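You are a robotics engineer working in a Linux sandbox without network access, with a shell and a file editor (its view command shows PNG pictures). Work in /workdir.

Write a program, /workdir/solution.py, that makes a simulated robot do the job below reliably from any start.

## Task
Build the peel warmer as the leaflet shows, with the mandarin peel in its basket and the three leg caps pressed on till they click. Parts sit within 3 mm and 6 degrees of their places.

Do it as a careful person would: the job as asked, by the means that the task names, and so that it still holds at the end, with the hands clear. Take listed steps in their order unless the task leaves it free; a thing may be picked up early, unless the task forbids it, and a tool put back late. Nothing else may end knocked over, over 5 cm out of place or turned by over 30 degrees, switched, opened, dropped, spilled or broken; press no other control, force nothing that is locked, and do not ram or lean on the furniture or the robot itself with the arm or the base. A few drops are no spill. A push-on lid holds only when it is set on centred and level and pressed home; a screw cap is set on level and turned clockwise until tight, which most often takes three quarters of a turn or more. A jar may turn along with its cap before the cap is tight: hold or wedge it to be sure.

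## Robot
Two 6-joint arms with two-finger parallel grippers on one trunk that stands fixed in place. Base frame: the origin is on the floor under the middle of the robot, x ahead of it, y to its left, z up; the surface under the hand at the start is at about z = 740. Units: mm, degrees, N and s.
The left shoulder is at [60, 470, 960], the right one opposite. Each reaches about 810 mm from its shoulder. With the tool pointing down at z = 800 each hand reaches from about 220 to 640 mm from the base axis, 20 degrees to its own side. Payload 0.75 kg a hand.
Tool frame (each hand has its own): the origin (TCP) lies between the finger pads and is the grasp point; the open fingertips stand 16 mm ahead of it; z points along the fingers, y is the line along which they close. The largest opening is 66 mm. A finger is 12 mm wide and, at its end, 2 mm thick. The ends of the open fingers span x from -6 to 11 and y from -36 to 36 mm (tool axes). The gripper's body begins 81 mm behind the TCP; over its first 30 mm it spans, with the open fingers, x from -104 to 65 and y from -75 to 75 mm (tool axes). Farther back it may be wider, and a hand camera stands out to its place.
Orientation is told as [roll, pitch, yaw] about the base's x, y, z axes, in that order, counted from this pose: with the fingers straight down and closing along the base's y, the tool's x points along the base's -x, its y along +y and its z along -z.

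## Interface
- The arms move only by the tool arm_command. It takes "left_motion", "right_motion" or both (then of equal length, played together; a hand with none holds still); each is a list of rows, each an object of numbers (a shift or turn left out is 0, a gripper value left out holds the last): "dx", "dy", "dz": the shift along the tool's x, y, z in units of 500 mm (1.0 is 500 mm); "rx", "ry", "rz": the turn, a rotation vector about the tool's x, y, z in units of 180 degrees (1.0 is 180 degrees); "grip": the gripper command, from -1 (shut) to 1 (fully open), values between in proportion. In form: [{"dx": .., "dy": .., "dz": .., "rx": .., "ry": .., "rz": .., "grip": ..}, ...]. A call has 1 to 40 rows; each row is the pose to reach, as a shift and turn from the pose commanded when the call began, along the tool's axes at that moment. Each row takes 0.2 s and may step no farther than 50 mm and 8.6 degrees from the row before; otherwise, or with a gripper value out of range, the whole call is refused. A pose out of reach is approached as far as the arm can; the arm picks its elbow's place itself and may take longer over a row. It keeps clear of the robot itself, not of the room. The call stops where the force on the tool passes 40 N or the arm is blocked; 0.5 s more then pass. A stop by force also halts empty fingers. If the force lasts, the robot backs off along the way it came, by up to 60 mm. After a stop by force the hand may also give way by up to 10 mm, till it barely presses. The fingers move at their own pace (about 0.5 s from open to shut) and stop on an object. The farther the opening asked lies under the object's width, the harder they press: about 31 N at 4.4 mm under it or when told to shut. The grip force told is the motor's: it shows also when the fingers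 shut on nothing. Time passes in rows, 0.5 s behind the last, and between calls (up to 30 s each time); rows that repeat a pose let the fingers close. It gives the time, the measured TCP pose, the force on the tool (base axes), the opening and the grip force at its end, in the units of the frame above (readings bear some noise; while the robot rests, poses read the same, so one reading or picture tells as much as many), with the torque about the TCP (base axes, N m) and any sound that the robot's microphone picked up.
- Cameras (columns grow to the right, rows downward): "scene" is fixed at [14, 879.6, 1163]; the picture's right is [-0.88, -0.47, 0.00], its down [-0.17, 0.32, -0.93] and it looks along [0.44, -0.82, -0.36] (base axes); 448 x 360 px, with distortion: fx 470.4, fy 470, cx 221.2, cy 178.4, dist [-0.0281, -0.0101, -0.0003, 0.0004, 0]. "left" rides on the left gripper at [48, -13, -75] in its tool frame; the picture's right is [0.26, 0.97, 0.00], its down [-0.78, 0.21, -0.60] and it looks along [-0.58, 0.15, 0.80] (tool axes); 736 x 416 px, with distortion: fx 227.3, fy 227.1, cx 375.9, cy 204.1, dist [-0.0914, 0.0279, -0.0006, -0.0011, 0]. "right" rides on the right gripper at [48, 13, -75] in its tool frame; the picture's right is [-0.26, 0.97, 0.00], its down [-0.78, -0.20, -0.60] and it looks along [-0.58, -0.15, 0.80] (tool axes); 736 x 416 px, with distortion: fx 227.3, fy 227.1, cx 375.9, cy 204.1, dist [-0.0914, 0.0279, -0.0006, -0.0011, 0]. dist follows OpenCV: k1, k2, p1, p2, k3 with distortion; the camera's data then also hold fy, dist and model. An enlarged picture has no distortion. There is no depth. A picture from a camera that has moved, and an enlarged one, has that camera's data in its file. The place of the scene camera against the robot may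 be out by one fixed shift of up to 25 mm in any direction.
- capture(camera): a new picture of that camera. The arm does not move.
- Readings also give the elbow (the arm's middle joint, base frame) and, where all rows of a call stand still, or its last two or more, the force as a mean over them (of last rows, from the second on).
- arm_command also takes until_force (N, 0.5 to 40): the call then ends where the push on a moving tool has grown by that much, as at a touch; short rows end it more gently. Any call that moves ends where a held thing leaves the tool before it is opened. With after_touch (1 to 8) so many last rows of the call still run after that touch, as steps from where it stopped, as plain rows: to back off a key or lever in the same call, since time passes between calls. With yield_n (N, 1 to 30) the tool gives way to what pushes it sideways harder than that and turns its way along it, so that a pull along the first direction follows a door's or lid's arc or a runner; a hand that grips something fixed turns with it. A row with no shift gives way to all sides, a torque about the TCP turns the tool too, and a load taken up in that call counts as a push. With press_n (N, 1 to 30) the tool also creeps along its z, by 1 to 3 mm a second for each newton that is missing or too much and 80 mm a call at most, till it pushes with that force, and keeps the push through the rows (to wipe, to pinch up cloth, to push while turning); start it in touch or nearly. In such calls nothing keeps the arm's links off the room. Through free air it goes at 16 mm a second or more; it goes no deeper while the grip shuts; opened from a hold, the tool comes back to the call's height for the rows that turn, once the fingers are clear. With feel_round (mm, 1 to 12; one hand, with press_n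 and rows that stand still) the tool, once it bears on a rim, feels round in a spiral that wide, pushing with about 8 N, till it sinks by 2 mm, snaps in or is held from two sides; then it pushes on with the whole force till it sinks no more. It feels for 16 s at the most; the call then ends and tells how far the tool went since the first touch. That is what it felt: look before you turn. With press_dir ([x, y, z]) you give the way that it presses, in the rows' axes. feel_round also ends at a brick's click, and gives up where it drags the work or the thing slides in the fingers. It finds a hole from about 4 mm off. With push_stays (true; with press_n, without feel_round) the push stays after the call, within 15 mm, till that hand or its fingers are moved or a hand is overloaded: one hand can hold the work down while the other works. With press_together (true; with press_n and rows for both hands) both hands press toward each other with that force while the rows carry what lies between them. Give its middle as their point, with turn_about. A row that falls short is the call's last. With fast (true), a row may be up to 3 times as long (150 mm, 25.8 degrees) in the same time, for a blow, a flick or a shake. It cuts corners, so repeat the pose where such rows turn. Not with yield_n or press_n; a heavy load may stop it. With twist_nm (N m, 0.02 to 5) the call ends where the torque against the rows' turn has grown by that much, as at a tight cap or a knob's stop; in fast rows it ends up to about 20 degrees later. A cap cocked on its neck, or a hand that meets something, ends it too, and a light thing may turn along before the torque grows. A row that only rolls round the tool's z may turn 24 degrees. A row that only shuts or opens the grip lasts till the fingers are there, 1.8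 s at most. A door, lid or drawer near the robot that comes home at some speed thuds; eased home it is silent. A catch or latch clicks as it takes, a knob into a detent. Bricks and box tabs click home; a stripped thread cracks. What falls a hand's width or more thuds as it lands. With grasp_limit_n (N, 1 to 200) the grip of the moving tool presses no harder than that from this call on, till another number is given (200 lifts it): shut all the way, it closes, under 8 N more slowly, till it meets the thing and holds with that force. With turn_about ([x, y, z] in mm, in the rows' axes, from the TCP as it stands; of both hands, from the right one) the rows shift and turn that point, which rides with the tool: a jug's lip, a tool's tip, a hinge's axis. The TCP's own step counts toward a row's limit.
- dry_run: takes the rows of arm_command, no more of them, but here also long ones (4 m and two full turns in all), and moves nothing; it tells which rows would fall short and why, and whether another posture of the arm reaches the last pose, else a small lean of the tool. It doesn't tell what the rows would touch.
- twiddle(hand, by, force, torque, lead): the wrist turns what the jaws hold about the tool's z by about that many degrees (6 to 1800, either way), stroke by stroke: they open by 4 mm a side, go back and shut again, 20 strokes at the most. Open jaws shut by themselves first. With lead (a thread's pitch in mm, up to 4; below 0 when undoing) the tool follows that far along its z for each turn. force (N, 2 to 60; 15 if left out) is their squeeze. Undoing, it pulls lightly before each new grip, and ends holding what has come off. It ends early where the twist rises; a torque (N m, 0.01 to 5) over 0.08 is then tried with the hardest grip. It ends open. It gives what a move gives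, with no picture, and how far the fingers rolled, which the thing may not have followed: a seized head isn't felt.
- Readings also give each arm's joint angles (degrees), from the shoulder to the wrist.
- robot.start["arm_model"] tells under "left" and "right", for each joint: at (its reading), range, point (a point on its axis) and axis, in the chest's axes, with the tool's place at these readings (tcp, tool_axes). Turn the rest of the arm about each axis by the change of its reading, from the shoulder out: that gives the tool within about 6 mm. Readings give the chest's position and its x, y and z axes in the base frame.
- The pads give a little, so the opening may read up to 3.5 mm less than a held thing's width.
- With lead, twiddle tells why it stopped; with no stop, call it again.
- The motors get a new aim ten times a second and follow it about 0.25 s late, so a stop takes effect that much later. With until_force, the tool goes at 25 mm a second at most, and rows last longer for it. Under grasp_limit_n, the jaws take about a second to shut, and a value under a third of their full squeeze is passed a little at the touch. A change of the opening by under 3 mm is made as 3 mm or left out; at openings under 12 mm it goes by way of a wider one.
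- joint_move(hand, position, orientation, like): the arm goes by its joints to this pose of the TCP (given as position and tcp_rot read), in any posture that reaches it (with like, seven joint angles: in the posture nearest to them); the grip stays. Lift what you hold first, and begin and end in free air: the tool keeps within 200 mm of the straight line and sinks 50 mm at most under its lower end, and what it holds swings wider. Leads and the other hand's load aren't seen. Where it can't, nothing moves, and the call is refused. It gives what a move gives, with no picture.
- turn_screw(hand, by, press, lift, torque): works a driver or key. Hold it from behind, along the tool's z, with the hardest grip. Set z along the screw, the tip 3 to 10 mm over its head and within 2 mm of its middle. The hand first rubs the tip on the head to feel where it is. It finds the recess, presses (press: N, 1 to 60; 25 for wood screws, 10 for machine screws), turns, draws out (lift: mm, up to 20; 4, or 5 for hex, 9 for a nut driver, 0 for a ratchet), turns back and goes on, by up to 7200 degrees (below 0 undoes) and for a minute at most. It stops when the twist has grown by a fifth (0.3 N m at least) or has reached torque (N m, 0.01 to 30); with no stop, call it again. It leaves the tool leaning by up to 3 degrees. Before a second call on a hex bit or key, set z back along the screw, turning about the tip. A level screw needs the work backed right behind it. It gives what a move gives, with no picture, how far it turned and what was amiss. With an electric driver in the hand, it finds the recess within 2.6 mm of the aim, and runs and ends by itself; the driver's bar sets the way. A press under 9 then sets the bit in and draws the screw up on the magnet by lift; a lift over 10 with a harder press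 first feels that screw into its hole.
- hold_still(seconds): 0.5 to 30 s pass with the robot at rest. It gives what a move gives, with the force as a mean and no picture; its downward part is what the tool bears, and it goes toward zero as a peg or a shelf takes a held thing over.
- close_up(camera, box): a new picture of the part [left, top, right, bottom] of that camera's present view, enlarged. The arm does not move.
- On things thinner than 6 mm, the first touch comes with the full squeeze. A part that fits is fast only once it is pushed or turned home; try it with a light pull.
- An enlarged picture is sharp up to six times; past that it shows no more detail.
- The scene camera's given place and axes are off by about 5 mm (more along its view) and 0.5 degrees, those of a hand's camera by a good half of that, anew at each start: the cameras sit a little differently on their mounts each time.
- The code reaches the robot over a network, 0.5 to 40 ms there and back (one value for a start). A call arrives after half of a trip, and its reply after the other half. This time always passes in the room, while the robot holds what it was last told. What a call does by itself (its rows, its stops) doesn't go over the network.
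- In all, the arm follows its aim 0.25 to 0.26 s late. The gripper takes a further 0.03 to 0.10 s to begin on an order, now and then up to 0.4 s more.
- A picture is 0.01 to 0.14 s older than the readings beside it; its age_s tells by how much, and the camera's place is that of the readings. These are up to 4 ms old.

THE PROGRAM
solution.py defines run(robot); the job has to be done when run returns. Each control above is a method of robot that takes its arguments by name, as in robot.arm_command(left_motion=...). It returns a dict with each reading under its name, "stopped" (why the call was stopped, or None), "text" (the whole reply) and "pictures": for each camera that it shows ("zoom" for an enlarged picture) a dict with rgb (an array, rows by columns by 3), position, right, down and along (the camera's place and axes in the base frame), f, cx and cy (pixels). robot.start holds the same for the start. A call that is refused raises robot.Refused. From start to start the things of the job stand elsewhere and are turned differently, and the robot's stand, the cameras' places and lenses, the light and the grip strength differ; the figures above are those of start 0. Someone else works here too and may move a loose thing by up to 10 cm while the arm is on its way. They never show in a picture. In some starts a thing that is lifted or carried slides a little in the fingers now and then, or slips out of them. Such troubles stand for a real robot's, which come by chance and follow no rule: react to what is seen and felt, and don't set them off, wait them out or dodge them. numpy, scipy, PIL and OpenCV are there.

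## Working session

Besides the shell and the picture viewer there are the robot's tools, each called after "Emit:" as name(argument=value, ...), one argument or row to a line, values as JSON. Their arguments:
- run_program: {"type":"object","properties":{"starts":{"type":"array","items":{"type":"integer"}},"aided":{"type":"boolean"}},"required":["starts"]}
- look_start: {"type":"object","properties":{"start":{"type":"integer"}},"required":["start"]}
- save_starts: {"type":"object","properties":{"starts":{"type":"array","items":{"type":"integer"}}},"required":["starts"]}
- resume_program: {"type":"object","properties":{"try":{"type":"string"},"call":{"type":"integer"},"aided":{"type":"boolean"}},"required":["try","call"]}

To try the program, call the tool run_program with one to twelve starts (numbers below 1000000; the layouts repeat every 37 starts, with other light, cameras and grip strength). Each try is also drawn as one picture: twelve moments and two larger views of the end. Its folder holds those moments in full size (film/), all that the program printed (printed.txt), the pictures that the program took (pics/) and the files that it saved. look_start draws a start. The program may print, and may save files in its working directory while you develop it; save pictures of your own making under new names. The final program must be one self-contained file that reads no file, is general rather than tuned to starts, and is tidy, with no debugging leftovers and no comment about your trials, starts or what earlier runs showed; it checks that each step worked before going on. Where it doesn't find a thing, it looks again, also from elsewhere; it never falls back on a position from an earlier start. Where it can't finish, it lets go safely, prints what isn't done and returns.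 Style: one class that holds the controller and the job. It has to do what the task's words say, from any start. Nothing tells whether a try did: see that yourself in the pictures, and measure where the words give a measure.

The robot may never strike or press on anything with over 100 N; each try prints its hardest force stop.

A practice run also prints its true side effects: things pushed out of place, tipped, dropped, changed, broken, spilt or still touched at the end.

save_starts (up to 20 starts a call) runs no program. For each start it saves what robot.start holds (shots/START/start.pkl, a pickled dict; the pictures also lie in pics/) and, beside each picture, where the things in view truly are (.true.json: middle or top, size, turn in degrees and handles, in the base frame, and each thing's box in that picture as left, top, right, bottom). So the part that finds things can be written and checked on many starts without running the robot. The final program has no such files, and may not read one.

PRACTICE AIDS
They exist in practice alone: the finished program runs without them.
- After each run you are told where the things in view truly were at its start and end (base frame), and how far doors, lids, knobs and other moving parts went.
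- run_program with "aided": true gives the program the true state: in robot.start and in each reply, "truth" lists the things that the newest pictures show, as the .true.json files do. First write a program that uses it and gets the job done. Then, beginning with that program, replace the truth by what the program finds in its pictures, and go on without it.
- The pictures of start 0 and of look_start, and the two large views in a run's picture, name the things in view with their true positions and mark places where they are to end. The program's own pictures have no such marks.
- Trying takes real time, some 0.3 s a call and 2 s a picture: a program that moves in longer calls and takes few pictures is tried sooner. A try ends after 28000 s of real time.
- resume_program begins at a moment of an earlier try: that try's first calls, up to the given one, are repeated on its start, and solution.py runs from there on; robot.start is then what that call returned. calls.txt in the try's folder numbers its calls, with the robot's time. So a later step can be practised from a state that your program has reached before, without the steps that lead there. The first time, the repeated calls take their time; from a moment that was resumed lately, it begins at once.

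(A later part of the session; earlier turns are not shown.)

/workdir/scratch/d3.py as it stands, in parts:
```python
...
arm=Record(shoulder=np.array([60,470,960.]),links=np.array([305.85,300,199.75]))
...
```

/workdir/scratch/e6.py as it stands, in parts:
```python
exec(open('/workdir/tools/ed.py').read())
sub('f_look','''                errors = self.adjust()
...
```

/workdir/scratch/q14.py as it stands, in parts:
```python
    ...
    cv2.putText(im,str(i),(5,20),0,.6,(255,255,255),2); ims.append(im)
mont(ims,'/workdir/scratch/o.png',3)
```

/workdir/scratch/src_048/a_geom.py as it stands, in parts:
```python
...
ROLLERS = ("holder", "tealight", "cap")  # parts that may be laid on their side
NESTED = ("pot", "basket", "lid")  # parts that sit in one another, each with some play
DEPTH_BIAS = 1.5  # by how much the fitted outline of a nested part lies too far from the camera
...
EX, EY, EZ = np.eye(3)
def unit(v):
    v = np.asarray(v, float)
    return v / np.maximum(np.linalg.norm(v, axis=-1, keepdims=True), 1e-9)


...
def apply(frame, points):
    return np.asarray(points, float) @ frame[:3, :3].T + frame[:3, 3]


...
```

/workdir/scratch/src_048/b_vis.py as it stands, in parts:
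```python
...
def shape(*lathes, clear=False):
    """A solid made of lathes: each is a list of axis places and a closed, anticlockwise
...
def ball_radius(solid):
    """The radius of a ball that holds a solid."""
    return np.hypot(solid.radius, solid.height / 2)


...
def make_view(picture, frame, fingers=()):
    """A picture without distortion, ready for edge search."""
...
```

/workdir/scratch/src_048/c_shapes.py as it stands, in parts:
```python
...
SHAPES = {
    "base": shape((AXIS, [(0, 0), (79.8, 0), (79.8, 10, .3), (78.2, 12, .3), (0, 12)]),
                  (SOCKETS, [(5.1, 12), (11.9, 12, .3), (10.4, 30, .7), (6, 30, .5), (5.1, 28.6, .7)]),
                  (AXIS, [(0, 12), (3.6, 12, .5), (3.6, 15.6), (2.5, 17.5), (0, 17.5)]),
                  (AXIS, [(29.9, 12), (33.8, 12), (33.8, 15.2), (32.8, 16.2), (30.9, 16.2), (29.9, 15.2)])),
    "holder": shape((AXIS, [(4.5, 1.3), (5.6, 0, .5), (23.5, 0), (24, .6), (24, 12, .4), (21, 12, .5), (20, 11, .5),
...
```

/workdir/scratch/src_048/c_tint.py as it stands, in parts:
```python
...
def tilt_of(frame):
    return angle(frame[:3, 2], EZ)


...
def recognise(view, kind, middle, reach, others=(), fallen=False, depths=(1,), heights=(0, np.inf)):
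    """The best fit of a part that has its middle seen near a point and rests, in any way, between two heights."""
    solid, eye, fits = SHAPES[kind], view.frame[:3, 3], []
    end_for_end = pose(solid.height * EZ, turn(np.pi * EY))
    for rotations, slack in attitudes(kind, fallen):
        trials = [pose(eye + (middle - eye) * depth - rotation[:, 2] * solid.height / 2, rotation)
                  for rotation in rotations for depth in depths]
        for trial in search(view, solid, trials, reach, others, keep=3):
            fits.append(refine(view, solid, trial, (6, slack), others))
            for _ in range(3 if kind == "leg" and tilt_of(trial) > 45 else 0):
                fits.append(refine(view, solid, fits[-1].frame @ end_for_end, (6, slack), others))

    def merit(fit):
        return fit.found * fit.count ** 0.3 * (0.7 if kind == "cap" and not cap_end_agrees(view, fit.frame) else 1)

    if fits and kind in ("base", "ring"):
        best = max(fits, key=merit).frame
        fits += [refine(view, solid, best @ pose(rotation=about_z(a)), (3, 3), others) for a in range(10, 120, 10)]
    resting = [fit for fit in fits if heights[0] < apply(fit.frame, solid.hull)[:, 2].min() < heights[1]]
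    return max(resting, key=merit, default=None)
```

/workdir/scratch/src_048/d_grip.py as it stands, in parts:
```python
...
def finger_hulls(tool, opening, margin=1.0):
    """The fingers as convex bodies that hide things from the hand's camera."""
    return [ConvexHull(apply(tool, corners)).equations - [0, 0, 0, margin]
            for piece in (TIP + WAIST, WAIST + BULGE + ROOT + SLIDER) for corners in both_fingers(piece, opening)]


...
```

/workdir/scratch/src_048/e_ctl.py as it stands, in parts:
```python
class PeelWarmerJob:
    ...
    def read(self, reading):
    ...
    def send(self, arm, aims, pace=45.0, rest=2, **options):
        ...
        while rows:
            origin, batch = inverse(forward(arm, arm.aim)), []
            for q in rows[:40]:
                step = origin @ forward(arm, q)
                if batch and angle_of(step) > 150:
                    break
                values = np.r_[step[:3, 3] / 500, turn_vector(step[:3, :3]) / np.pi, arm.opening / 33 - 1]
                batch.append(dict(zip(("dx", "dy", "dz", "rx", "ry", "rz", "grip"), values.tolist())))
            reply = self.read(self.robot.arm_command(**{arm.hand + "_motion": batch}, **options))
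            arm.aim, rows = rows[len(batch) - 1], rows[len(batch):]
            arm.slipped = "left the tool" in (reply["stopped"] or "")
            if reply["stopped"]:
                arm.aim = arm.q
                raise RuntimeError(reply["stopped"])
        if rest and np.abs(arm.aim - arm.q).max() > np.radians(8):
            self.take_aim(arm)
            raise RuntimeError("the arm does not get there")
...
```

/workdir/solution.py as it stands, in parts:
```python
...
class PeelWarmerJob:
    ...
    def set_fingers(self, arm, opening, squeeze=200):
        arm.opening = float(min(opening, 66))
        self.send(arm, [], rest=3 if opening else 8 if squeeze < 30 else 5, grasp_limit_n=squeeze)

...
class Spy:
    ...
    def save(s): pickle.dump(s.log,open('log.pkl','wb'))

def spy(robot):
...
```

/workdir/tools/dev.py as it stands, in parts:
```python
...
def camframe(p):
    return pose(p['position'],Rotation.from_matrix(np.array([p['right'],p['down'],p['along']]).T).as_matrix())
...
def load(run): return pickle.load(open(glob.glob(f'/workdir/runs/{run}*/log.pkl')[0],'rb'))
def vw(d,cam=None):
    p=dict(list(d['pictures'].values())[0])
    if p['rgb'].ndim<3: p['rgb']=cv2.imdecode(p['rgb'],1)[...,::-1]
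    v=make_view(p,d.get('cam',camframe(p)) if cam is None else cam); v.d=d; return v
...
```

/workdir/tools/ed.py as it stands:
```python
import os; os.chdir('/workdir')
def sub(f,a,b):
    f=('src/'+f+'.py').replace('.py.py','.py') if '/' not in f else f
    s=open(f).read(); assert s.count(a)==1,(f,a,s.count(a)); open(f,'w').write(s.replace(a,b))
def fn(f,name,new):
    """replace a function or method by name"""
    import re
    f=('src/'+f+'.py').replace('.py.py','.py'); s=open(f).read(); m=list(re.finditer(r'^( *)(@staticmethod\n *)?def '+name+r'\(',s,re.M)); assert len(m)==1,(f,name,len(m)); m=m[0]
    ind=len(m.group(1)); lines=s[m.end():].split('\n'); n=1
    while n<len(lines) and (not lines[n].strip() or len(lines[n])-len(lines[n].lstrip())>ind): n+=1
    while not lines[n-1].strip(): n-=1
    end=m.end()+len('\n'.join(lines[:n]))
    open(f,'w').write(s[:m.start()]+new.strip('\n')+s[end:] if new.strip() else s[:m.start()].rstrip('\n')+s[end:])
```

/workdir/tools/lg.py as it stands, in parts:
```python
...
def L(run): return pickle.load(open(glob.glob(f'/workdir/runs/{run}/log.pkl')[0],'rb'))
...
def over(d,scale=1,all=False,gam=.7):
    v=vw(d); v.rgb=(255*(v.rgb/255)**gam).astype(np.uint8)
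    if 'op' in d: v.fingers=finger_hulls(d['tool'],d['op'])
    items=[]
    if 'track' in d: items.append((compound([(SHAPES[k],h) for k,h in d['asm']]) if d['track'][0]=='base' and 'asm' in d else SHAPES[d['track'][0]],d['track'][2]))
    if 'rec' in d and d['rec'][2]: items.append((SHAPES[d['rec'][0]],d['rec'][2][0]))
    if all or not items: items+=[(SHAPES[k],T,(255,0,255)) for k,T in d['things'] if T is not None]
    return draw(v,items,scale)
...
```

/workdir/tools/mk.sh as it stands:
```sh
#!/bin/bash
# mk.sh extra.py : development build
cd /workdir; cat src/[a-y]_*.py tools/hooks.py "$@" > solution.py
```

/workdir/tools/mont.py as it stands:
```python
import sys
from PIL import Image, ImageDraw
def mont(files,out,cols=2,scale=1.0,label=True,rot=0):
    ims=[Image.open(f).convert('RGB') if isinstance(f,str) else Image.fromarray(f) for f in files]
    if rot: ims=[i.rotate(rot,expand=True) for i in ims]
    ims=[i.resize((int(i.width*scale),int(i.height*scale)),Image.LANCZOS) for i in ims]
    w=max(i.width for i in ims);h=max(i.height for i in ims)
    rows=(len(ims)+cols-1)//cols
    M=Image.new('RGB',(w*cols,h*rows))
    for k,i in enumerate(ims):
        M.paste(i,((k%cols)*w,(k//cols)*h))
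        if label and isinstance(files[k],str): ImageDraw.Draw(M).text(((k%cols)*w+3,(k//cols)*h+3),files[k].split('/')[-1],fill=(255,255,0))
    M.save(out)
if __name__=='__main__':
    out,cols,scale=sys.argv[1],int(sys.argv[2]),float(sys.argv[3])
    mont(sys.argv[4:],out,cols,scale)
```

```bash
cd /workdir && python3 - <<'E'
exec(open('/workdir/tools/dev.py').read())
import json
for n in (249,252,257,261,266,270,276,280):
    p=json.load(open(f'runs/048_start61/pics/{n}_zoom.json')); p['rgb']=cv2.imread(f'runs/048_start61/pics/{n}_zoom.png')[...,::-1].copy()
    v=make_view(p,camframe(p))
    # the middle: on the ray through the picture's centre
    h,w=p['rgb'].shape[:2]; ray=v.frame[:3,:3]@unit([(w/2-p['cx'])/p['f'],(h/2-p['cy'])/p['f'],1]); d=np.linalg.norm(np.array([310,425,774])-v.frame[:3,3])
    f=recognise(v,'chimney',v.frame[:3,3]+ray*d,25,(),True,(0.94,1,1.06),(600,1000))
    print(n,apply(f.frame,EZ*26).round(0),'tilt',round(tilt_of(f.frame)),round(f.found,2),f.count)
E
sed -n '/^def shape/,/^def compound/p' src/*.py
```

```text
249 [323. 446. 780.] tilt 4 0.68 300.0
252 [330. 444. 780.] tilt 177 0.66 468.0
257 [295. 436. 760.] tilt 5 0.67 402.0
261 [313. 447. 769.] tilt 4 0.71 400.0
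266 [313. 446. 767.] tilt 4 0.67 402.0
270 [329. 446. 781.] tilt 177 0.64 464.0
276 [293. 438. 763.] tilt 5 0.6 406.0
280 [313. 446. 767.] tilt 4 0.68 402.0
def shape(*lathes, clear=False):
    """A solid made of lathes: each is a list of axis places and a closed, anticlockwise
    (radius, height) outline. A third number in a corner weighs its edge in pictures."""
    faces, corners = [], []
    for places, outline in lathes:
        points = np.array([p[:2] for p in outline], float)
        ahead = np.roll(points, -1, axis=0)
        normal = unit((ahead - points)[:, ::-1] * [1, -1])
        for place in places:
            for k, corner in enumerate(outline):
                if points[k, 0] > 0 or ahead[k, 0] > 0:
                    faces.append([*place, *points[k], *ahead[k], *normal[k]])
                if points[k, 0] > 0:
                    weight = corner[2] if len(corner) > 2 else 0.0
                    corners.append([*place, *points[k], *normal[k - 1], *normal[k], weight])
    faces = np.array(faces)
    radius = (np.hypot(faces[:, 0], faces[:, 1]) + faces[:, 2]).max()
    hull = [(x + r * np.cos(a), y + r * np.sin(a), z) for x, y, r, z, *_ in corners for a in np.arange(0, 6.2, 0.39)]
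    return Record(faces=faces, corners=np.array(corners), hull=np.array(hull), skin=skin(faces), wire=None,
                  members=(), clear=clear, radius=radius, height=faces[:, 3].max())


def compound(members):
```

```bash
cd /workdir && cat scratch/x8.py; echo ------; cat scratch/x9.py; ls runs/*/log.pkl | wc -l; ls runs/*/log.pkl | tail -40; nproc; grep -h "left the tool" runs/*/printed.txt | cut -d: -f1 | sort | uniq -c
```

```text
def run(robot):
    r,j=spy(robot); j.setbacks=(RuntimeError,)
    fp,oa=j.fit_part,j.off_axis
    n=[0]
    def fit(thing):
        o=fp(thing)
        if thing.kind=='pot': j.popped=True
        return o
    def off(arm,thing):
        o=oa(arm,thing); print('off',thing.kind,np.round(o[:2],1),round(LAST[0].found,2),'held' if arm.held else 'free')
        if thing.kind=='lid' and not arm.held and n[0]<3:
            n[0]+=1; return o+9
        return o
    j.fit_part,j.off_axis=fit,off
    try: j.run()
    finally: r.save(); print('cpu',round(time.process_time()))
------

def run(robot):
    r,j=spy(robot); j.setbacks=(RuntimeError,)
    ch=j.check_hold; done=set(); n={}
    odd=int(robot.start['right_position'][0])%2
    def check(arm):
        k=arm.held.kind; n[k]=n.get(k,0)+1
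        if k not in done and n[k]>odd:
            done.add(k); raise RuntimeError('INJECTED')
        return ch(arm)
    j.check_hold=check
    try: j.run()
    finally: r.save(); print('cpu',round(time.process_time()))
114
runs/033_start18/log.pkl
runs/033_start21/log.pkl
runs/033_start25/log.pkl
runs/033_start31/log.pkl
runs/033_start32/log.pkl
runs/033_start33/log.pkl
runs/033_start34/log.pkl
runs/033_start35/log.pkl
runs/033_start36/log.pkl
runs/035_start36/log.pkl
runs/036_start36/log.pkl
runs/037_start36/log.pkl
runs/038_start37/log.pkl
runs/038_start38/log.pkl
runs/038_start39/log.pkl
runs/038_start40/log.pkl
runs/038_start41/log.pkl
runs/038_start42/log.pkl
runs/038_start43/log.pkl
runs/038_start44/log.pkl
runs/038_start45/log.pkl
runs/038_start46/log.pkl
runs/038_start62/log.pkl
runs/038_start73/log.pkl
runs/040_start48/log.pkl
runs/040_start58/log.pkl
runs/045_start41/log.pkl
runs/045_start44/log.pkl
runs/045_start48/log.pkl
runs/045_start58/log.pkl
runs/046_start39/log.pkl
runs/046_start41/log.pkl
runs/046_start48/log.pkl
runs/046_start58/log.pkl
runs/047_start39/log.pkl
runs/047_start41/log.pkl
runs/047_start44/log.pkl
runs/047_start48/log.pkl
runs/047_start50/log.pkl
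runs/047_start58/log.pkl
2
      1 6 [335.9  64.6 772.4] [0.9, -0.8, -0.7] stopped in row 3 (left hand)
      3 copper lid
      1 copper pot
      2 glass chimney
      1 mandarin peel
      4 pot ring
      1 right hand
      5 tealight holder
```

```bash
cd /workdir && cat > scratch/conf.py <<'E'
# how often is an upright part taken for a fallen one when every attitude is tried?
exec(open('/workdir/tools/lg.py').read())
import collections
from multiprocessing import Pool
def one(path):
    log=pickle.load(open(path,'rb')); out=[]; seen=collections.Counter()
    for i,d in enumerate(log):
        if 'rec' in d and d['rec'][2] and d['rec'][2][1]>0.45 and 'inspect' in d['stack'] and 'survey' not in d['stack']:
            k,m,(T,fo,n)=d['rec']
            if k in('base','cap','leg','ring') or tilt_of(T)>30 or seen[k]>0: continue
            seen[k]+=1
            v=vw(d); v.fingers=finger_hulls(d['tool'],d['op'])
            others=[Record(kind=a,solid=SHAPES[a],frame=b) for a,b in d['things'] if a!=k and b is not None]
            size=ball_radius(SHAPES[k])
            f=recognise(v,k,m,10+.3*size,others,True,(1,),d['table']+np.array((-12,175)))
            out.append((k,path.split('/')[-2],i,round(tilt_of(T)),round(fo,2),None if f is None else round(tilt_of(f.frame)),None if f is None else round(f.found,2)))
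    return out
paths=sorted(glob.glob('/workdir/runs/038*/log.pkl')+glob.glob('/workdir/runs/033*/log.pkl'))
with Pool(2) as p: res=sum(p.map(one,paths),[])
tot=collections.Counter(r[0] for r in res); bad=[r for r in res if r[5] is None or r[5]>45]
print(tot,collections.Counter(r[0] for r in bad))
for r in sorted(bad): print(r)
E
time python3 scratch/conf.py
```

```text
Counter({'holder': 22, 'tealight': 22, 'chimney': 22, 'pot': 21, 'basket': 21, 'peel': 21, 'lid': 21}) Counter({'chimney': 19})
('chimney', '033_start16', 193, 0, np.float64(0.65), 180, np.float64(0.64))
('chimney', '033_start18', 207, 1, np.float64(0.72), 179, np.float64(0.72))
('chimney', '033_start21', 202, 0, np.float64(0.59), 180, np.float64(0.58))
('chimney', '033_start25', 283, 0, np.float64(0.66), 180, np.float64(0.65))
('chimney', '033_start31', 207, 0, np.float64(0.67), 180, np.float64(0.67))
('chimney', '033_start33', 180, 0, np.float64(0.68), 180, np.float64(0.67))
('chimney', '033_start34', 238, 0, np.float64(0.71), 180, np.float64(0.71))
('chimney', '033_start35', 248, 0, np.float64(0.74), 180, np.float64(0.73))
('chimney', '033_start36', 188, 0, np.float64(0.69), 180, np.float64(0.69))
('chimney', '038_start37', 214, 0, np.float64(0.73), 180, np.float64(0.72))
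('chimney', '038_start38', 238, 0, np.float64(0.69), 180, np.float64(0.69))
('chimney', '038_start39', 179, 0, np.float64(0.76), 180, np.float64(0.77))
('chimney', '038_start40', 197, 0, np.float64(0.69), 180, np.float64(0.69))
('chimney', '038_start41', 201, 0, np.float64(0.76), 180, np.float64(0.75))
('chimney', '038_start43', 246, 0, np.float64(0.73), 180, np.float64(0.73))
('chimney', '038_start45', 185, 0, np.float64(0.71), 180, np.float64(0.7))
('chimney', '038_start46', 241, 0, np.float64(0.69), 180, np.float64(0.67))
('chimney', '038_start62', 260, 0, np.float64(0.73), 180, np.float64(0.73))
('chimney', '038_start73', 212, 0, np.float64(0.69), 180, np.float64(0.68))
real	0m43.587s
user	1m19.817s
sys	0m1.315s
```

```bash
cd /workdir && python3 - <<'E'
exec(open('tools/ed.py').read())
sub('c_tint',"""    return max(resting, key=merit, default=None)""","""    best = max(resting, key=merit, default=None)
    if best and kind in REVERSIBLE and best.frame[:3, 2] @ (eye - middle) < 0:
        best.frame = best.frame @ end_for_end
    return best""")
sub('a_geom',"""NESTED = (""","""REVERSIBLE = ("chimney", "peel")  # parts that are the same either way up
NESTED = (""")
E
python3 scratch/conf.py
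cat > scratch/slips.py <<'E'
exec(open('/workdir/tools/lg.py').read())
for path in sorted(glob.glob('/workdir/runs/*/log.pkl')):
    run=path.split('/')[-2]
    try: txt=open(path.replace('log.pkl','printed.txt')).read()
    except: continue
    if 'left the tool' not in txt: continue
    log=pickle.load(open(path,'rb'))
    for i,d in enumerate(log):
        if 'left the tool' in (d.get('stopped') or ''):
            h='left' if '(left' in d['stopped'] else 'right'
            print(run,i,d['tag'],'/'.join(d.get('stack',[])),d[h+'_position'],d['stopped'][:22],d.get('heard'),'|',txt.strip().split('\n')[-2:][0][:60])
E
python3 scratch/slips.py
```

```text
Counter({'holder': 22, 'tealight': 22, 'chimney': 22, 'pot': 21, 'basket': 21, 'peel': 21, 'lid': 21}) Counter()
013_start22 49 drag  [338.4, 64.1, 772.8] stopped in row 3 (left None | 6 [335.9  64.6 772.4] [0.9, -0.8, -0.7] stopped in row 3 (le
016_start22 170 holder pick/slide [332.3, 433.3, 805.2] stopped in row 7 (left None | not seated leg
023_start22 466 ring pick/slide [522.7, 291.2, 809.1] stopped in row 6 (left None | copper lid: stopped in row 6 (right hand): the held thing le
023_start22 841 lid pick/slide [403.8, -231.6, 818.3] stopped in row 6 (righ None | copper lid: stopped in row 6 (right hand): the held thing le
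025_start23 242 chimney pick/slide [413.9, 328.8, 839.0] stopped in row 6 (left None | FAILED the glass chimney could not be fitted
028_start15 682 pot pick/slide [470.2, -223.5, 841.5] stopped in row 6 (righ None | The peel warmer is built.
032_start19 409 ring pick/slide [501.5, 175.5, 801.9] stopped in row 7 (left None | The peel warmer is built.
032_start20 456 ring pick/slide [560.0, 289.6, 806.4] stopped in row 6 (left None | The peel warmer is built.
032_start25 477 ring pick/slide [505.4, 281.5, 809.9] stopped in row 8 (left None | Not fitted: mandarin peel, copper lid
032_start25 915 peel put_on/lower/steer [403.3, 28.2, 898.5] stopped in row 2 (righ None | Not fitted: mandarin peel, copper lid
033_start25 125 holder put_on/travel [337.8, 103.9, 812.6] stopped in row 6 (left None | The peel warmer is built.
038_start38 123 holder pick/slide [405.0, 237.6, 806.4] stopped in row 7 (left None | The peel warmer is built.
045_start44 1075 lid pick/slide [410.2, -169.6, 814.4] stopped in row 6 (righ None | The peel warmer is built.
045_start48 120 holder pick/slide [323.3, 141.1, 807.6] stopped in row 7 (left None | Not fitted: copper lid
047_start44 1349 lid pick/slide [349.3, -95.5, 819.0] stopped in row 7 (left None | The peel warmer is built.
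047_start48 1300 lid recover/put_down/travel [347.4, -154.5, 819.9] stopped in row 20 (rig None | The peel warmer is built.
```

```bash
cd /workdir && cat > scratch/x10.py <<'E'

def run(robot):
    r,j=spy(robot); j.setbacks=(RuntimeError,)
    ch=j.check_hold; done=set()
    skip=('leg','cap') if int(robot.start['right_position'][0])%2 else ()
    def check(arm):
        t=arm.held; k=t.kind
        if k not in done and k not in skip:
            done.add(k)
            j.set_fingers(arm,t.width+10)
            j.set_fingers(arm,0,t.squeeze)
            arm.slipped=True; arm.aim=arm.q
            raise RuntimeError('INJECTED DROP')
        return ch(arm)
    j.check_hold=check
    try: j.run()
    finally: r.save(); print('cpu',round(time.process_time()))
E
tools/mk.sh scratch/x10.py; python3 -m py_compile solution.py
```

```text
(no output)
```

Emit:
run_program(
  starts=[61,2,5,11,17,28],
  aided=false,
)

```text
start 61: the program ran to its end; ended at 2638 s after 2001 calls; force stops 0; side effects: none; picture: runs/049_start61/film.png
truly, at the start (base frame, mm): peel warmer base middle [471.0, 60.0, 755.0], turned -96.0 degrees; tealight holder middle [304.0, 177.0, 754.0], turned -143.0 degrees; tealight middle [356.0, 303.0, 756.0], turned -15.0 degrees; glass chimney middle [306.0, 438.0, 774.0], turned -82.0 degrees; brass leg middle [415.0, 215.0, 807.0], turned -90.0 degrees; brass leg middle [480.0, 215.0, 807.0], turned -90.0 degrees; brass leg middle [545.0, 215.0, 807.0], turned -90.0 degrees; pot ring middle [489.0, 375.0, 759.0], turned -90.0 degrees; copper pot middle [512.0, -111.0, 776.0], turned -89.0 degrees; steeping basket middle [533.0, -317.0, 772.0], turned 28.0 degrees; mandarin peel middle [321.0, -130.0, 758.0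], turned -48.0 degrees; copper lid middle [410.0, -184.0, 764.0], turned -89.0 degrees; leg cap middle [348.0, -323.0, 757.0], turned -64.0 degrees; leg cap middle [423.0, -73.0, 757.0], turned 52.0 degrees; leg cap middle [335.0, -62.0, 757.0], turned 135.0 degrees; peel warmer parts board middle [435.0, 330.0, 753.0], turned -90.0 degrees
truly, at the end (base frame, mm): peel warmer base middle [471.0, 60.0, 755.0], turned -96.0 degrees; tealight holder middle [470.0, 60.0, 758.0], turned 103.0 degrees; tealight middle [471.0, 60.0, 767.0], turned 16.0 degrees; glass chimney middle [470.0, 60.0, 778.0], turned 141.0 degrees; brass leg middle [532.0, 53.0, 812.0], turned -60.0 degrees; brass leg middle [434.0, 9.0, 811.0], turned -118.0 degrees; brass leg middle [446.0, 116.0, 811.0], turned -108.0 degrees; pot ring middle [480.0, 58.0, 856.0], turned -97.0 degrees; copper pot middle [472.0, 61.0, 850.0], turned -136.0 degrees; steeping basket middle [434.0, -438.0, 776.0], turned 10.0 degrees; mandarin peel middle [321.0, -130.0, 758.0], turned -48.0 degrees; copper lid middle [410.0, -184.0, 764.0], turned -89.0 degrees; leg cap middle [446.0, 116.0, 869.0], turned 52.0 degrees; leg cap middle [434.0, 9.0, 869.0], turned 81.0 degrees; peel warmer parts board middle [435.0, 330.0, 753.0], turned -90.0 degrees; peel warmer parts board middle [438.0, -204.0, 744.0], turned -89.0 degrees
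tealight holder: INJECTED DROP
tealight: INJECTED DROP
glass chimney: INJECTED DROP
leg: INJECTED DROP
pot ring: INJECTED DROP
leg cap: INJECTED DROP
copper pot: INJECTED DROP
steeping basket: INJECTED DROP
steeping basket: it is not to be seen
steeping basket: it is not to be seen
steeping basket: it is not to be seen
steeping basket: there is no way to take it
steeping basket: there is no way to take it
steeping basket: there is no way to take it
steeping basket: it is not to be seen
steeping basket: it is not to be seen
steeping basket: it is not to be seen
steeping basket: it is not to be seen
steeping basket: it is not to be seen
Giving up: the steeping basket could not be fitted
Not fitted: steeping basket, mandarin peel, copper lid
cpu 823

start 2: the program ran to its end; ended at 2486 s after 1920 calls; force stops 0; side effects: none; picture: runs/049_start2/film.png
truly, at the start (base frame, mm): peel warmer base middle [535.0, -35.0, 755.0], turned -90.0 degrees; tealight holder middle [346.0, 156.0, 754.0], turned -168.0 degrees; tealight middle [521.0, 213.0, 756.0], turned 1.0 degrees; glass chimney middle [405.0, 354.0, 774.0], turned 98.0 degrees; brass leg middle [437.0, 158.0, 807.0], turned -92.0 degrees; brass leg middle [502.0, 156.0, 807.0], turned -92.0 degrees; brass leg middle [567.0, 154.0, 807.0], turned -92.0 degrees; pot ring middle [517.0, 315.0, 759.0], turned -92.0 degrees; copper pot middle [560.0, -208.0, 776.0], turned -90.0 degrees; steeping basket middle [651.0, -383.0, 769.0], turned 170.0 degrees; mandarin peel middle [366.0, -152.0, 758.0], turned 151.0 degrees; copper lid middle [457.0, -280.0, 764.0], turned -90.0 degrees; leg cap middle [421.0, -501.0, 749.0], turned 8.0 degrees; leg cap middle [445.0, -208.0, 757.0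], turned 53.0 degrees; leg cap middle [506.0, -446.0, 757.0], turned -44.0 degrees; peel warmer parts board middle [461.0, 272.0, 753.0], turned -92.0 degrees
truly, at the end (base frame, mm): peel warmer base middle [535.0, -35.0, 755.0], turned -90.0 degrees; tealight holder middle [535.0, -36.0, 758.0], turned 100.0 degrees; tealight middle [536.0, -36.0, 767.0], turned 65.0 degrees; glass chimney middle [535.0, -35.0, 778.0], turned 148.0 degrees; brass leg middle [597.0, -35.0, 812.0], turned -175.0 degrees; brass leg middle [504.0, -89.0, 812.0], turned 170.0 degrees; brass leg middle [504.0, 19.0, 812.0], turned -105.0 degrees; pot ring middle [530.0, -43.0, 856.0], turned 150.0 degrees; copper pot middle [536.0, -34.0, 850.0], turned -150.0 degrees; steeping basket middle [663.0, -416.0, 776.0], turned -177.0 degrees; mandarin peel middle [366.0, -152.0, 758.0], turned 151.0 degrees; copper lid middle [457.0, -280.0, 764.0], turned -90.0 degrees; leg cap middle [597.0, -35.0, 869.0], turned -113.0 degrees; leg cap middle [504.0, 19.0, 869.0], turned 146.0 degrees; leg cap middle [504.0, -89.0, 869.0], turned 13.0 degrees; peel warmer parts board middle [485.0, -300.0, 744.0], turned -90.0 degrees
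tealight holder: INJECTED DROP
tealight: INJECTED DROP
glass chimney: INJECTED DROP
leg: INJECTED DROP
pot ring: INJECTED DROP
leg cap: INJECTED DROP
copper pot: INJECTED DROP
steeping basket: INJECTED DROP
steeping basket: it is not to be seen
steeping basket: it is not to be seen
steeping basket: it is not to be seen
steeping basket: there is no way to take it
steeping basket: it is not to be seen
steeping basket: it is not to be seen
steeping basket: it is not to be seen
steeping basket: it is not to be seen
steeping basket: it is not to be seen
steeping basket: it is not to be seen
steeping basket: it is not to be seen
Giving up: the steeping basket could not be fitted
Not fitted: steeping basket, mandarin peel, copper lid
cpu 763

start 5: the program ran to its end; ended at 2050 s after 1609 calls; force stops 2, the hardest at 40 N; side effects: none; picture: runs/049_start5/film.png
truly, at the start (base frame, mm): peel warmer base middle [485.0, 65.0, 755.0], turned -90.0 degrees; tealight holder middle [341.0, 165.0, 752.0], turned 89.0 degrees; tealight middle [365.0, 291.0, 756.0], turned 44.0 degrees; glass chimney middle [304.0, 475.0, 773.0], turned -18.0 degrees; brass leg middle [415.0, 215.0, 807.0], turned -90.0 degrees; brass leg middle [480.0, 215.0, 807.0], turned -90.0 degrees; brass leg middle [545.0, 215.0, 807.0], turned -90.0 degrees; pot ring middle [489.0, 375.0, 759.0], turned -90.0 degrees; copper pot middle [510.0, -108.0, 776.0], turned -90.0 degrees; steeping basket middle [562.0, -270.0, 772.0], turned 109.0 degrees; mandarin peel middle [382.0, -348.0, 758.0], turned 12.0 degrees; copper lid middle [358.0, -218.0, 764.0], turned 15.0 degrees; leg cap middle [393.0, -16.0, 749.0], turned -12.0 degrees; leg cap middle [341.0, -102.0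, 757.0], turned -23.0 degrees; leg cap middle [410.0, -79.0, 757.0], turned 78.0 degrees; peel warmer parts board middle [435.0, -200.0, 744.0], turned -90.0 degrees
truly, at the end (base frame, mm): peel warmer base middle [485.0, 65.0, 755.0], turned -90.0 degrees; tealight holder middle [485.0, 65.0, 758.0], turned -6.0 degrees; tealight middle [485.0, 66.0, 767.0], turned -4.0 degrees; glass chimney middle [486.0, 65.0, 778.0], turned 17.0 degrees; brass leg middle [547.0, 65.0, 811.0], turned 172.0 degrees; brass leg middle [454.0, 12.0, 812.0], turned -111.0 degrees; brass leg middle [454.0, 119.0, 811.0], turned -100.0 degrees; pot ring middle [495.0, 66.0, 856.0], turned -90.0 degrees; copper pot middle [485.0, 65.0, 850.0], turned -138.0 degrees; steeping basket middle [543.0, -244.0, 784.0], turned 80.0 degrees; mandarin peel middle [382.0, -347.0, 758.0], turned 12.0 degrees; copper lid middle [358.0, -218.0, 764.0], turned 15.0 degrees; leg cap middle [454.0, 12.0, 869.0], turned 113.0 degrees; peel warmer parts board middle [435.0, 331.0, 753.0], turned -90.0 degrees; peel warmer parts board middle [435.0, -200.0, 744.0], turned -90.0 degrees
tealight holder: INJECTED DROP
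tealight: INJECTED DROP
glass chimney: INJECTED DROP
pot ring: INJECTED DROP
leg cap: not seated yet
leg cap: it is not where it was
copper pot: INJECTED DROP
steeping basket: it is not where it was
steeping basket: INJECTED DROP
steeping basket: it is not to be seen
steeping basket: it is not to be seen
steeping basket: it is not to be seen
steeping basket: it is not to be seen
steeping basket: there is no way to take it
steeping basket: it is not to be seen
steeping basket: stopped in row 9 (right hand): the arm was blocked (upper arm on something outside); the commanded pose is now the measured one
steeping basket: stopped in row 3 (right hand): the arm was blocked; the commanded pose is now the measured one
steeping basket: stopped in row 5 (right hand): the arm was blocked (upper arm on something outside); the commanded pose is now the measured one
steeping basket: stopped in row 3 (right hand): the force on the tool passed its limit at 40 N (the readings are from after the stop); the commanded pose is now the measured one
right hand: stopped in row 5 (right hand): the force on the tool passed its limit at 40 N (the readings are from after the stop); the commanded pose is now the measured one
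Giving up: the steeping basket could not be fitted
Not fitted: steeping basket, mandarin peel, copper lid
cpu 566

start 11: the program ran to its end; ended at 1201 s after 924 calls; force stops 0; side effects: none; picture: runs/049_start11/film.png
truly, at the start (base frame, mm): peel warmer base middle [497.0, 17.0, 755.0], turned -97.0 degrees; tealight holder middle [317.0, 141.0, 754.0], turned 91.0 degrees; tealight middle [334.0, 295.0, 756.0], turned 26.0 degrees; glass chimney middle [355.0, 402.0, 774.0], turned 38.0 degrees; brass leg middle [412.0, 170.0, 807.0], turned -87.0 degrees; brass leg middle [477.0, 174.0, 807.0], turned -87.0 degrees; brass leg middle [542.0, 177.0, 807.0], turned -87.0 degrees; pot ring middle [478.0, 334.0, 759.0], turned -87.0 degrees; copper pot middle [516.0, -155.0, 776.0], turned -89.0 degrees; steeping basket middle [579.0, -273.0, 772.0], turned 176.0 degrees; mandarin peel middle [373.0, -337.0, 758.0], turned -157.0 degrees; copper lid middle [414.0, -228.0, 764.0], turned -89.0 degrees; leg cap middle [388.0, -123.0, 757.0], turned 168.0 degrees; leg cap middle [450.0, -309.0, 757.0], turned 155.0 degrees; leg cap middle [344.0, -99.0, 757.0], turned 83.0 degrees; peel warmer parts board middle [442.0, -248.0, 744.0], turned -89.0 degrees
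truly, at the end (base frame, mm): peel warmer base middle [497.0, 17.0, 755.0], turned -97.0 degrees; tealight holder middle [497.0, 17.0, 758.0], turned 52.0 degrees; tealight middle [497.0, 16.0, 767.0], turned 106.0 degrees; glass chimney middle [498.0, 17.0, 778.0], turned -85.0 degrees; brass leg middle [423.0, 188.0, 816.0], turned -75.0 degrees; brass leg middle [477.0, 174.0, 807.0], turned -87.0 degrees; brass leg middle [542.0, 177.0, 807.0], turned -87.0 degrees; pot ring middle [478.0, 334.0, 759.0], turned -87.0 degrees; copper pot middle [516.0, -155.0, 776.0], turned -89.0 degrees; steeping basket middle [579.0, -273.0, 772.0], turned 176.0 degrees; mandarin peel middle [373.0, -337.0, 758.0], turned -157.0 degrees; copper lid middle [414.0, -228.0, 764.0], turned -89.0 degrees; leg cap middle [388.0, -123.0, 757.0], turned 168.0 degrees; leg cap middle [450.0, -309.0, 757.0], turned 155.0 degrees; leg cap middle [344.0, -99.0, 757.0], turned 83.0 degrees; peel warmer parts board middle [426.0, 286.0, 753.0], turned -87.0 degrees
tealight holder: INJECTED DROP
tealight: INJECTED DROP
glass chimney: INJECTED DROP
leg: INJECTED DROP
leg: there is no way to take it
leg: there is no way to take it
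leg: there is no way to take it
leg: it is not to be seen
leg: it is not where it was
leg: there is no way to take it
leg: it is not to be seen
leg: it is not where it was
leg: there is no way to take it
leg: it is not to be seen
leg: it is not where it was
Giving up: the leg could not be fitted
Not fitted: leg, leg, leg, pot ring, leg cap, leg cap, leg cap, copper pot, steeping basket, mandarin peel, copper lid
cpu 242

start 17: the program ran to its end; ended at 1489 s after 1270 calls; force stops 0; side effects: none; picture: runs/049_start17/film.png
truly, at the start (base frame, mm): peel warmer base middle [535.0, -35.0, 755.0], turned -90.0 degrees; tealight holder middle [331.0, 197.0, 752.0], turned -4.0 degrees; tealight middle [423.0, 212.0, 756.0], turned -69.0 degrees; glass chimney middle [353.0, 367.0, 774.0], turned 69.0 degrees; brass leg middle [467.0, 137.0, 807.0], turned -88.0 degrees; brass leg middle [532.0, 140.0, 807.0], turned -88.0 degrees; brass leg middle [597.0, 142.0, 807.0], turned -88.0 degrees; pot ring middle [536.0, 300.0, 759.0], turned -88.0 degrees; copper pot middle [561.0, -209.0, 776.0], turned -91.0 degrees; steeping basket middle [576.0, -400.0, 772.0], turned -146.0 degrees; mandarin peel middle [479.0, -296.0, 758.0], turned -1.0 degrees; copper lid middle [356.0, -207.0, 764.0], turned -63.0 degrees; leg cap middle [485.0, -205.0, 757.0], turned 133.0 degrees; leg cap middle [321.0, -369.0, 749.0], turned -83.0 degrees; leg cap middle [485.0, -394.0, 757.0], turned 153.0 degrees; peel warmer parts board middle [485.0, -300.0, 744.0], turned -91.0 degrees
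truly, at the end (base frame, mm): peel warmer base middle [535.0, -35.0, 755.0], turned -90.0 degrees; tealight holder middle [535.0, -35.0, 758.0], turned 116.0 degrees; tealight middle [535.0, -35.0, 767.0], turned -128.0 degrees; glass chimney middle [534.0, -35.0, 778.0], turned 141.0 degrees; brass leg middle [597.0, -35.0, 811.0], turned -119.0 degrees; brass leg middle [504.0, -89.0, 812.0], turned -52.0 degrees; brass leg middle [504.0, 19.0, 812.0], turned -99.0 degrees; pot ring middle [544.0, -35.0, 856.0], turned -90.0 degrees; copper pot middle [535.0, -34.0, 850.0], turned -139.0 degrees; steeping basket middle [535.0, -35.0, 867.0], turned 165.0 degrees; copper lid middle [536.0, -35.0, 898.0], turned -133.0 degrees; leg cap middle [504.0, 19.0, 869.0], turned -166.0 degrees; leg cap middle [597.0, -35.0, 869.0], turned 132.0 degrees; leg cap middle [504.0, -89.0, 869.0], turned -134.0 degrees; peel warmer parts board middle [485.0, -299.0, 744.0], turned -91.0 degrees; peel warmer parts board middle [483.0, 253.0, 753.0], turned -88.0 degrees
tealight holder: INJECTED DROP
tealight: it is not where it was
tealight: INJECTED DROP
glass chimney: INJECTED DROP
pot ring: INJECTED DROP
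leg cap: not seated yet
copper pot: INJECTED DROP
steeping basket: INJECTED DROP
mandarin peel: INJECTED DROP
copper lid: INJECTED DROP
The peel warmer is built.
cpu 157

start 28: the program ran to its end; ended at 1363 s after 1170 calls; force stops 0; side effects: none; picture: runs/049_start28/film.png
truly, at the start (base frame, mm): peel warmer base middle [508.0, -24.0, 755.0], turned -90.0 degrees; tealight holder middle [378.0, 153.0, 754.0], turned -148.0 degrees; tealight middle [347.0, 360.0, 756.0], turned -153.0 degrees; glass chimney middle [385.0, 285.0, 774.0], turned -90.0 degrees; brass leg middle [465.0, 115.0, 807.0], turned -90.0 degrees; brass leg middle [530.0, 115.0, 807.0], turned -90.0 degrees; brass leg middle [595.0, 115.0, 807.0], turned -90.0 degrees; pot ring middle [539.0, 275.0, 759.0], turned -90.0 degrees; copper pot middle [562.0, -227.0, 776.0], turned -91.0 degrees; steeping basket middle [675.0, -396.0, 764.0], turned -23.0 degrees; mandarin peel middle [368.0, -375.0, 758.0], turned 54.0 degrees; copper lid middle [507.0, -420.0, 764.0], turned 146.0 degrees; leg cap middle [369.0, -224.0, 757.0], turned 52.0 degrees; leg cap middle [538.0, -316.0, 757.0], turned 31.0 degrees; leg cap middle [443.0, -268.0, 757.0], turned 98.0 degrees; peel warmer parts board middle [485.0, 230.0, 753.0], turned -90.0 degrees
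truly, at the end (base frame, mm): peel warmer base middle [508.0, -24.0, 755.0], turned -90.0 degrees; tealight holder middle [508.0, -24.0, 758.0], turned 152.0 degrees; tealight middle [508.0, -23.0, 767.0], turned -82.0 degrees; glass chimney middle [508.0, -23.0, 778.0], turned -31.0 degrees; brass leg middle [571.0, -24.0, 812.0], turned -90.0 degrees; brass leg middle [477.0, -77.0, 812.0], turned -177.0 degrees; brass leg middle [478.0, 30.0, 811.0], turned -102.0 degrees; pot ring middle [518.0, -24.0, 856.0], turned -91.0 degrees; copper pot middle [509.0, -23.0, 850.0], turned 31.0 degrees; steeping basket middle [509.0, -24.0, 867.0], turned 25.0 degrees; copper lid middle [508.0, -24.0, 898.0], turned 97.0 degrees; leg cap middle [571.0, -24.0, 869.0], turned 123.0 degrees; leg cap middle [476.0, -77.0, 869.0], turned -5.0 degrees; leg cap middle [478.0, 30.0, 869.0], turned -155.0 degrees; peel warmer parts board middle [486.0, -318.0, 744.0], turned -91.0 degrees; peel warmer parts board middle [485.0, 229.0, 753.0], turned -90.0 degrees
tealight holder: INJECTED DROP
tealight: INJECTED DROP
glass chimney: INJECTED DROP
pot ring: INJECTED DROP
copper pot: INJECTED DROP
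steeping basket: INJECTED DROP
mandarin peel: INJECTED DROP
copper lid: INJECTED DROP
The peel warmer is built.
cpu 153
```

```bash
cd /workdir && cat > scratch/t1.py <<'E'
exec(open('/workdir/tools/lg.py').read())
ims=[]
for run,k in (('049_start61','basket'),('049_start2','basket'),('049_start5','basket'),('049_start11','leg')):
    log=L(run); s=[i for i,d in enumerate(log) if 'snap' in d and d['tag'].startswith(k)]
    first=max(i for i,d in enumerate(log) if d['tag'].startswith(k) and 'pick' in d['stack'] and d['call']=='arm_command' and (k!='leg' or i<500) and 'grip_at' not in d['stack'])
    idx=[i for i,d in enumerate(log) if i>first and 'rec' in d and d['rec'][0]==k]
    print(run,first,[(i,None if log[i]['rec'][2] is None else (round(tilt_of(log[i]['rec'][2][0])),round(log[i]['rec'][2][1],2))) for i in idx[:24]])
    for i in idx[:4]:
        im=cv2.resize(over(log[i]),(490,277)); cv2.putText(im,f'{run} {i}',(5,20),0,.6,(255,255,255),2); ims.append(im)
mont(ims,'/workdir/scratch/o.png',4)
E
python3 scratch/t1.py
```

```text
049_start61 1040 [(1054, (26, np.float64(0.16))), (1055, (180, np.float64(0.16))), (1056, (89, np.float64(0.17))), (1059, (180, np.float64(0.16))), (1060, (30, np.float64(0.17))), (1061, (24, np.float64(0.12))), (1064, (180, np.float64(0.08))), (1065, (88, np.float64(0.12))), (1066, (0, np.float64(0.09))), (1070, (91, np.float64(0.16))), (1071, (180, np.float64(0.15))), (1072, (180, np.float64(0.15))), (1075, (90, np.float64(0.22))), (1076, (88, np.float64(0.25))), (1077, (27, np.float64(0.18))), (1081, (90, np.float64(0.33))), (1082, (93, np.float64(0.19))), (1083, (90, np.float64(0.17))), (1087, (92, np.float64(0.17))), (1088, (90, np.float64(0.16))), (1089, (93, np.float64(0.32))), (1092, (180, np.float64(0.18))), (1093, (90, np.float64(0.21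))), (1094, (0, np.float64(0.14)))]
049_start2 982 [(994, (89, np.float64(0.28))), (995, (88, np.float64(0.16))), (996, (26, np.float64(0.13))), (999, (89, np.float64(0.27))), (1000, (180, np.float64(0.16))), (1001, (90, np.float64(0.26))), (1006, (24, np.float64(0.17))), (1007, (23, np.float64(0.14))), (1008, (91, np.float64(0.19))), (1012, (90, np.float64(0.34))), (1013, (0, np.float64(0.09))), (1014, (91, np.float64(0.16))), (1018, (27, np.float64(0.15))), (1019, (91, np.float64(0.18))), (1020, (1, np.float64(0.1))), (1024, (0, np.float64(0.1))), (1025, (29, np.float64(0.15))), (1026, (90, np.float64(0.25))), (1030, (180, np.float64(0.13))), (1031, (180, np.float64(0.15))), (1032, (23, np.float64(0.11))), (1035, (95, np.float64(0.14))), (1036, (0, np.float64(0.09))), (1037, (94, np.float64(0.31)))]
049_start5 948 [(962, (180, np.float64(0.24))), (963, (90, np.float64(0.23))), (964, (29, np.float64(0.15))), (967, (24, np.float64(0.13))), (968, (180, np.float64(0.26))), (969, (28, np.float64(0.11))), (972, (180, np.float64(0.19))), (973, (91, np.float64(0.33))), (974, (25, np.float64(0.14))), (979, (90, np.float64(0.12))), (982, (89, np.float64(0.32))), (983, (0, np.float64(0.09))), (984, (91, np.float64(0.14))), (987, (92, np.float64(0.3))), (988, (91, np.float64(0.36))), (989, (91, np.float64(0.37))), (992, (26, np.float64(0.15))), (993, (180, np.float64(0.25))), (994, (25, np.float64(0.19))), (998, (180, np.float64(0.26))), (999, (26, np.float64(0.14))), (1000, (29, np.float64(0.14))), (1003, (180, np.float64(0.26))), (1004, (1, np.float64(0.14)))]
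049_start11 370 [(381, (91, np.float64(0.32))), (382, (90, np.float64(0.35))), (383, (88, np.float64(0.31))), (386, (91, np.float64(0.29))), (387, (89, np.float64(0.23))), (388, (90, np.float64(0.27))), (404, (90, np.float64(0.21))), (408, (91, np.float64(0.43))), (411, (91, np.float64(0.31))), (412, (88, np.float64(0.4))), (413, (89, np.float64(0.41))), (414, (91, np.float64(0.4))), (417, (88, np.float64(0.29))), (418, (89, np.float64(0.47))), (419, None), (422, (90, np.float64(0.36))), (423, (89, np.float64(0.32))), (424, (90, np.float64(0.2))), (427, (90, np.float64(0.4))), (428, (92, np.float64(0.39))), (429, (88, np.float64(0.4))), (432, (90, np.float64(0.24))), (433, (90, np.float64(0.26))), (434, (91, np.float64(0.22)))]
```

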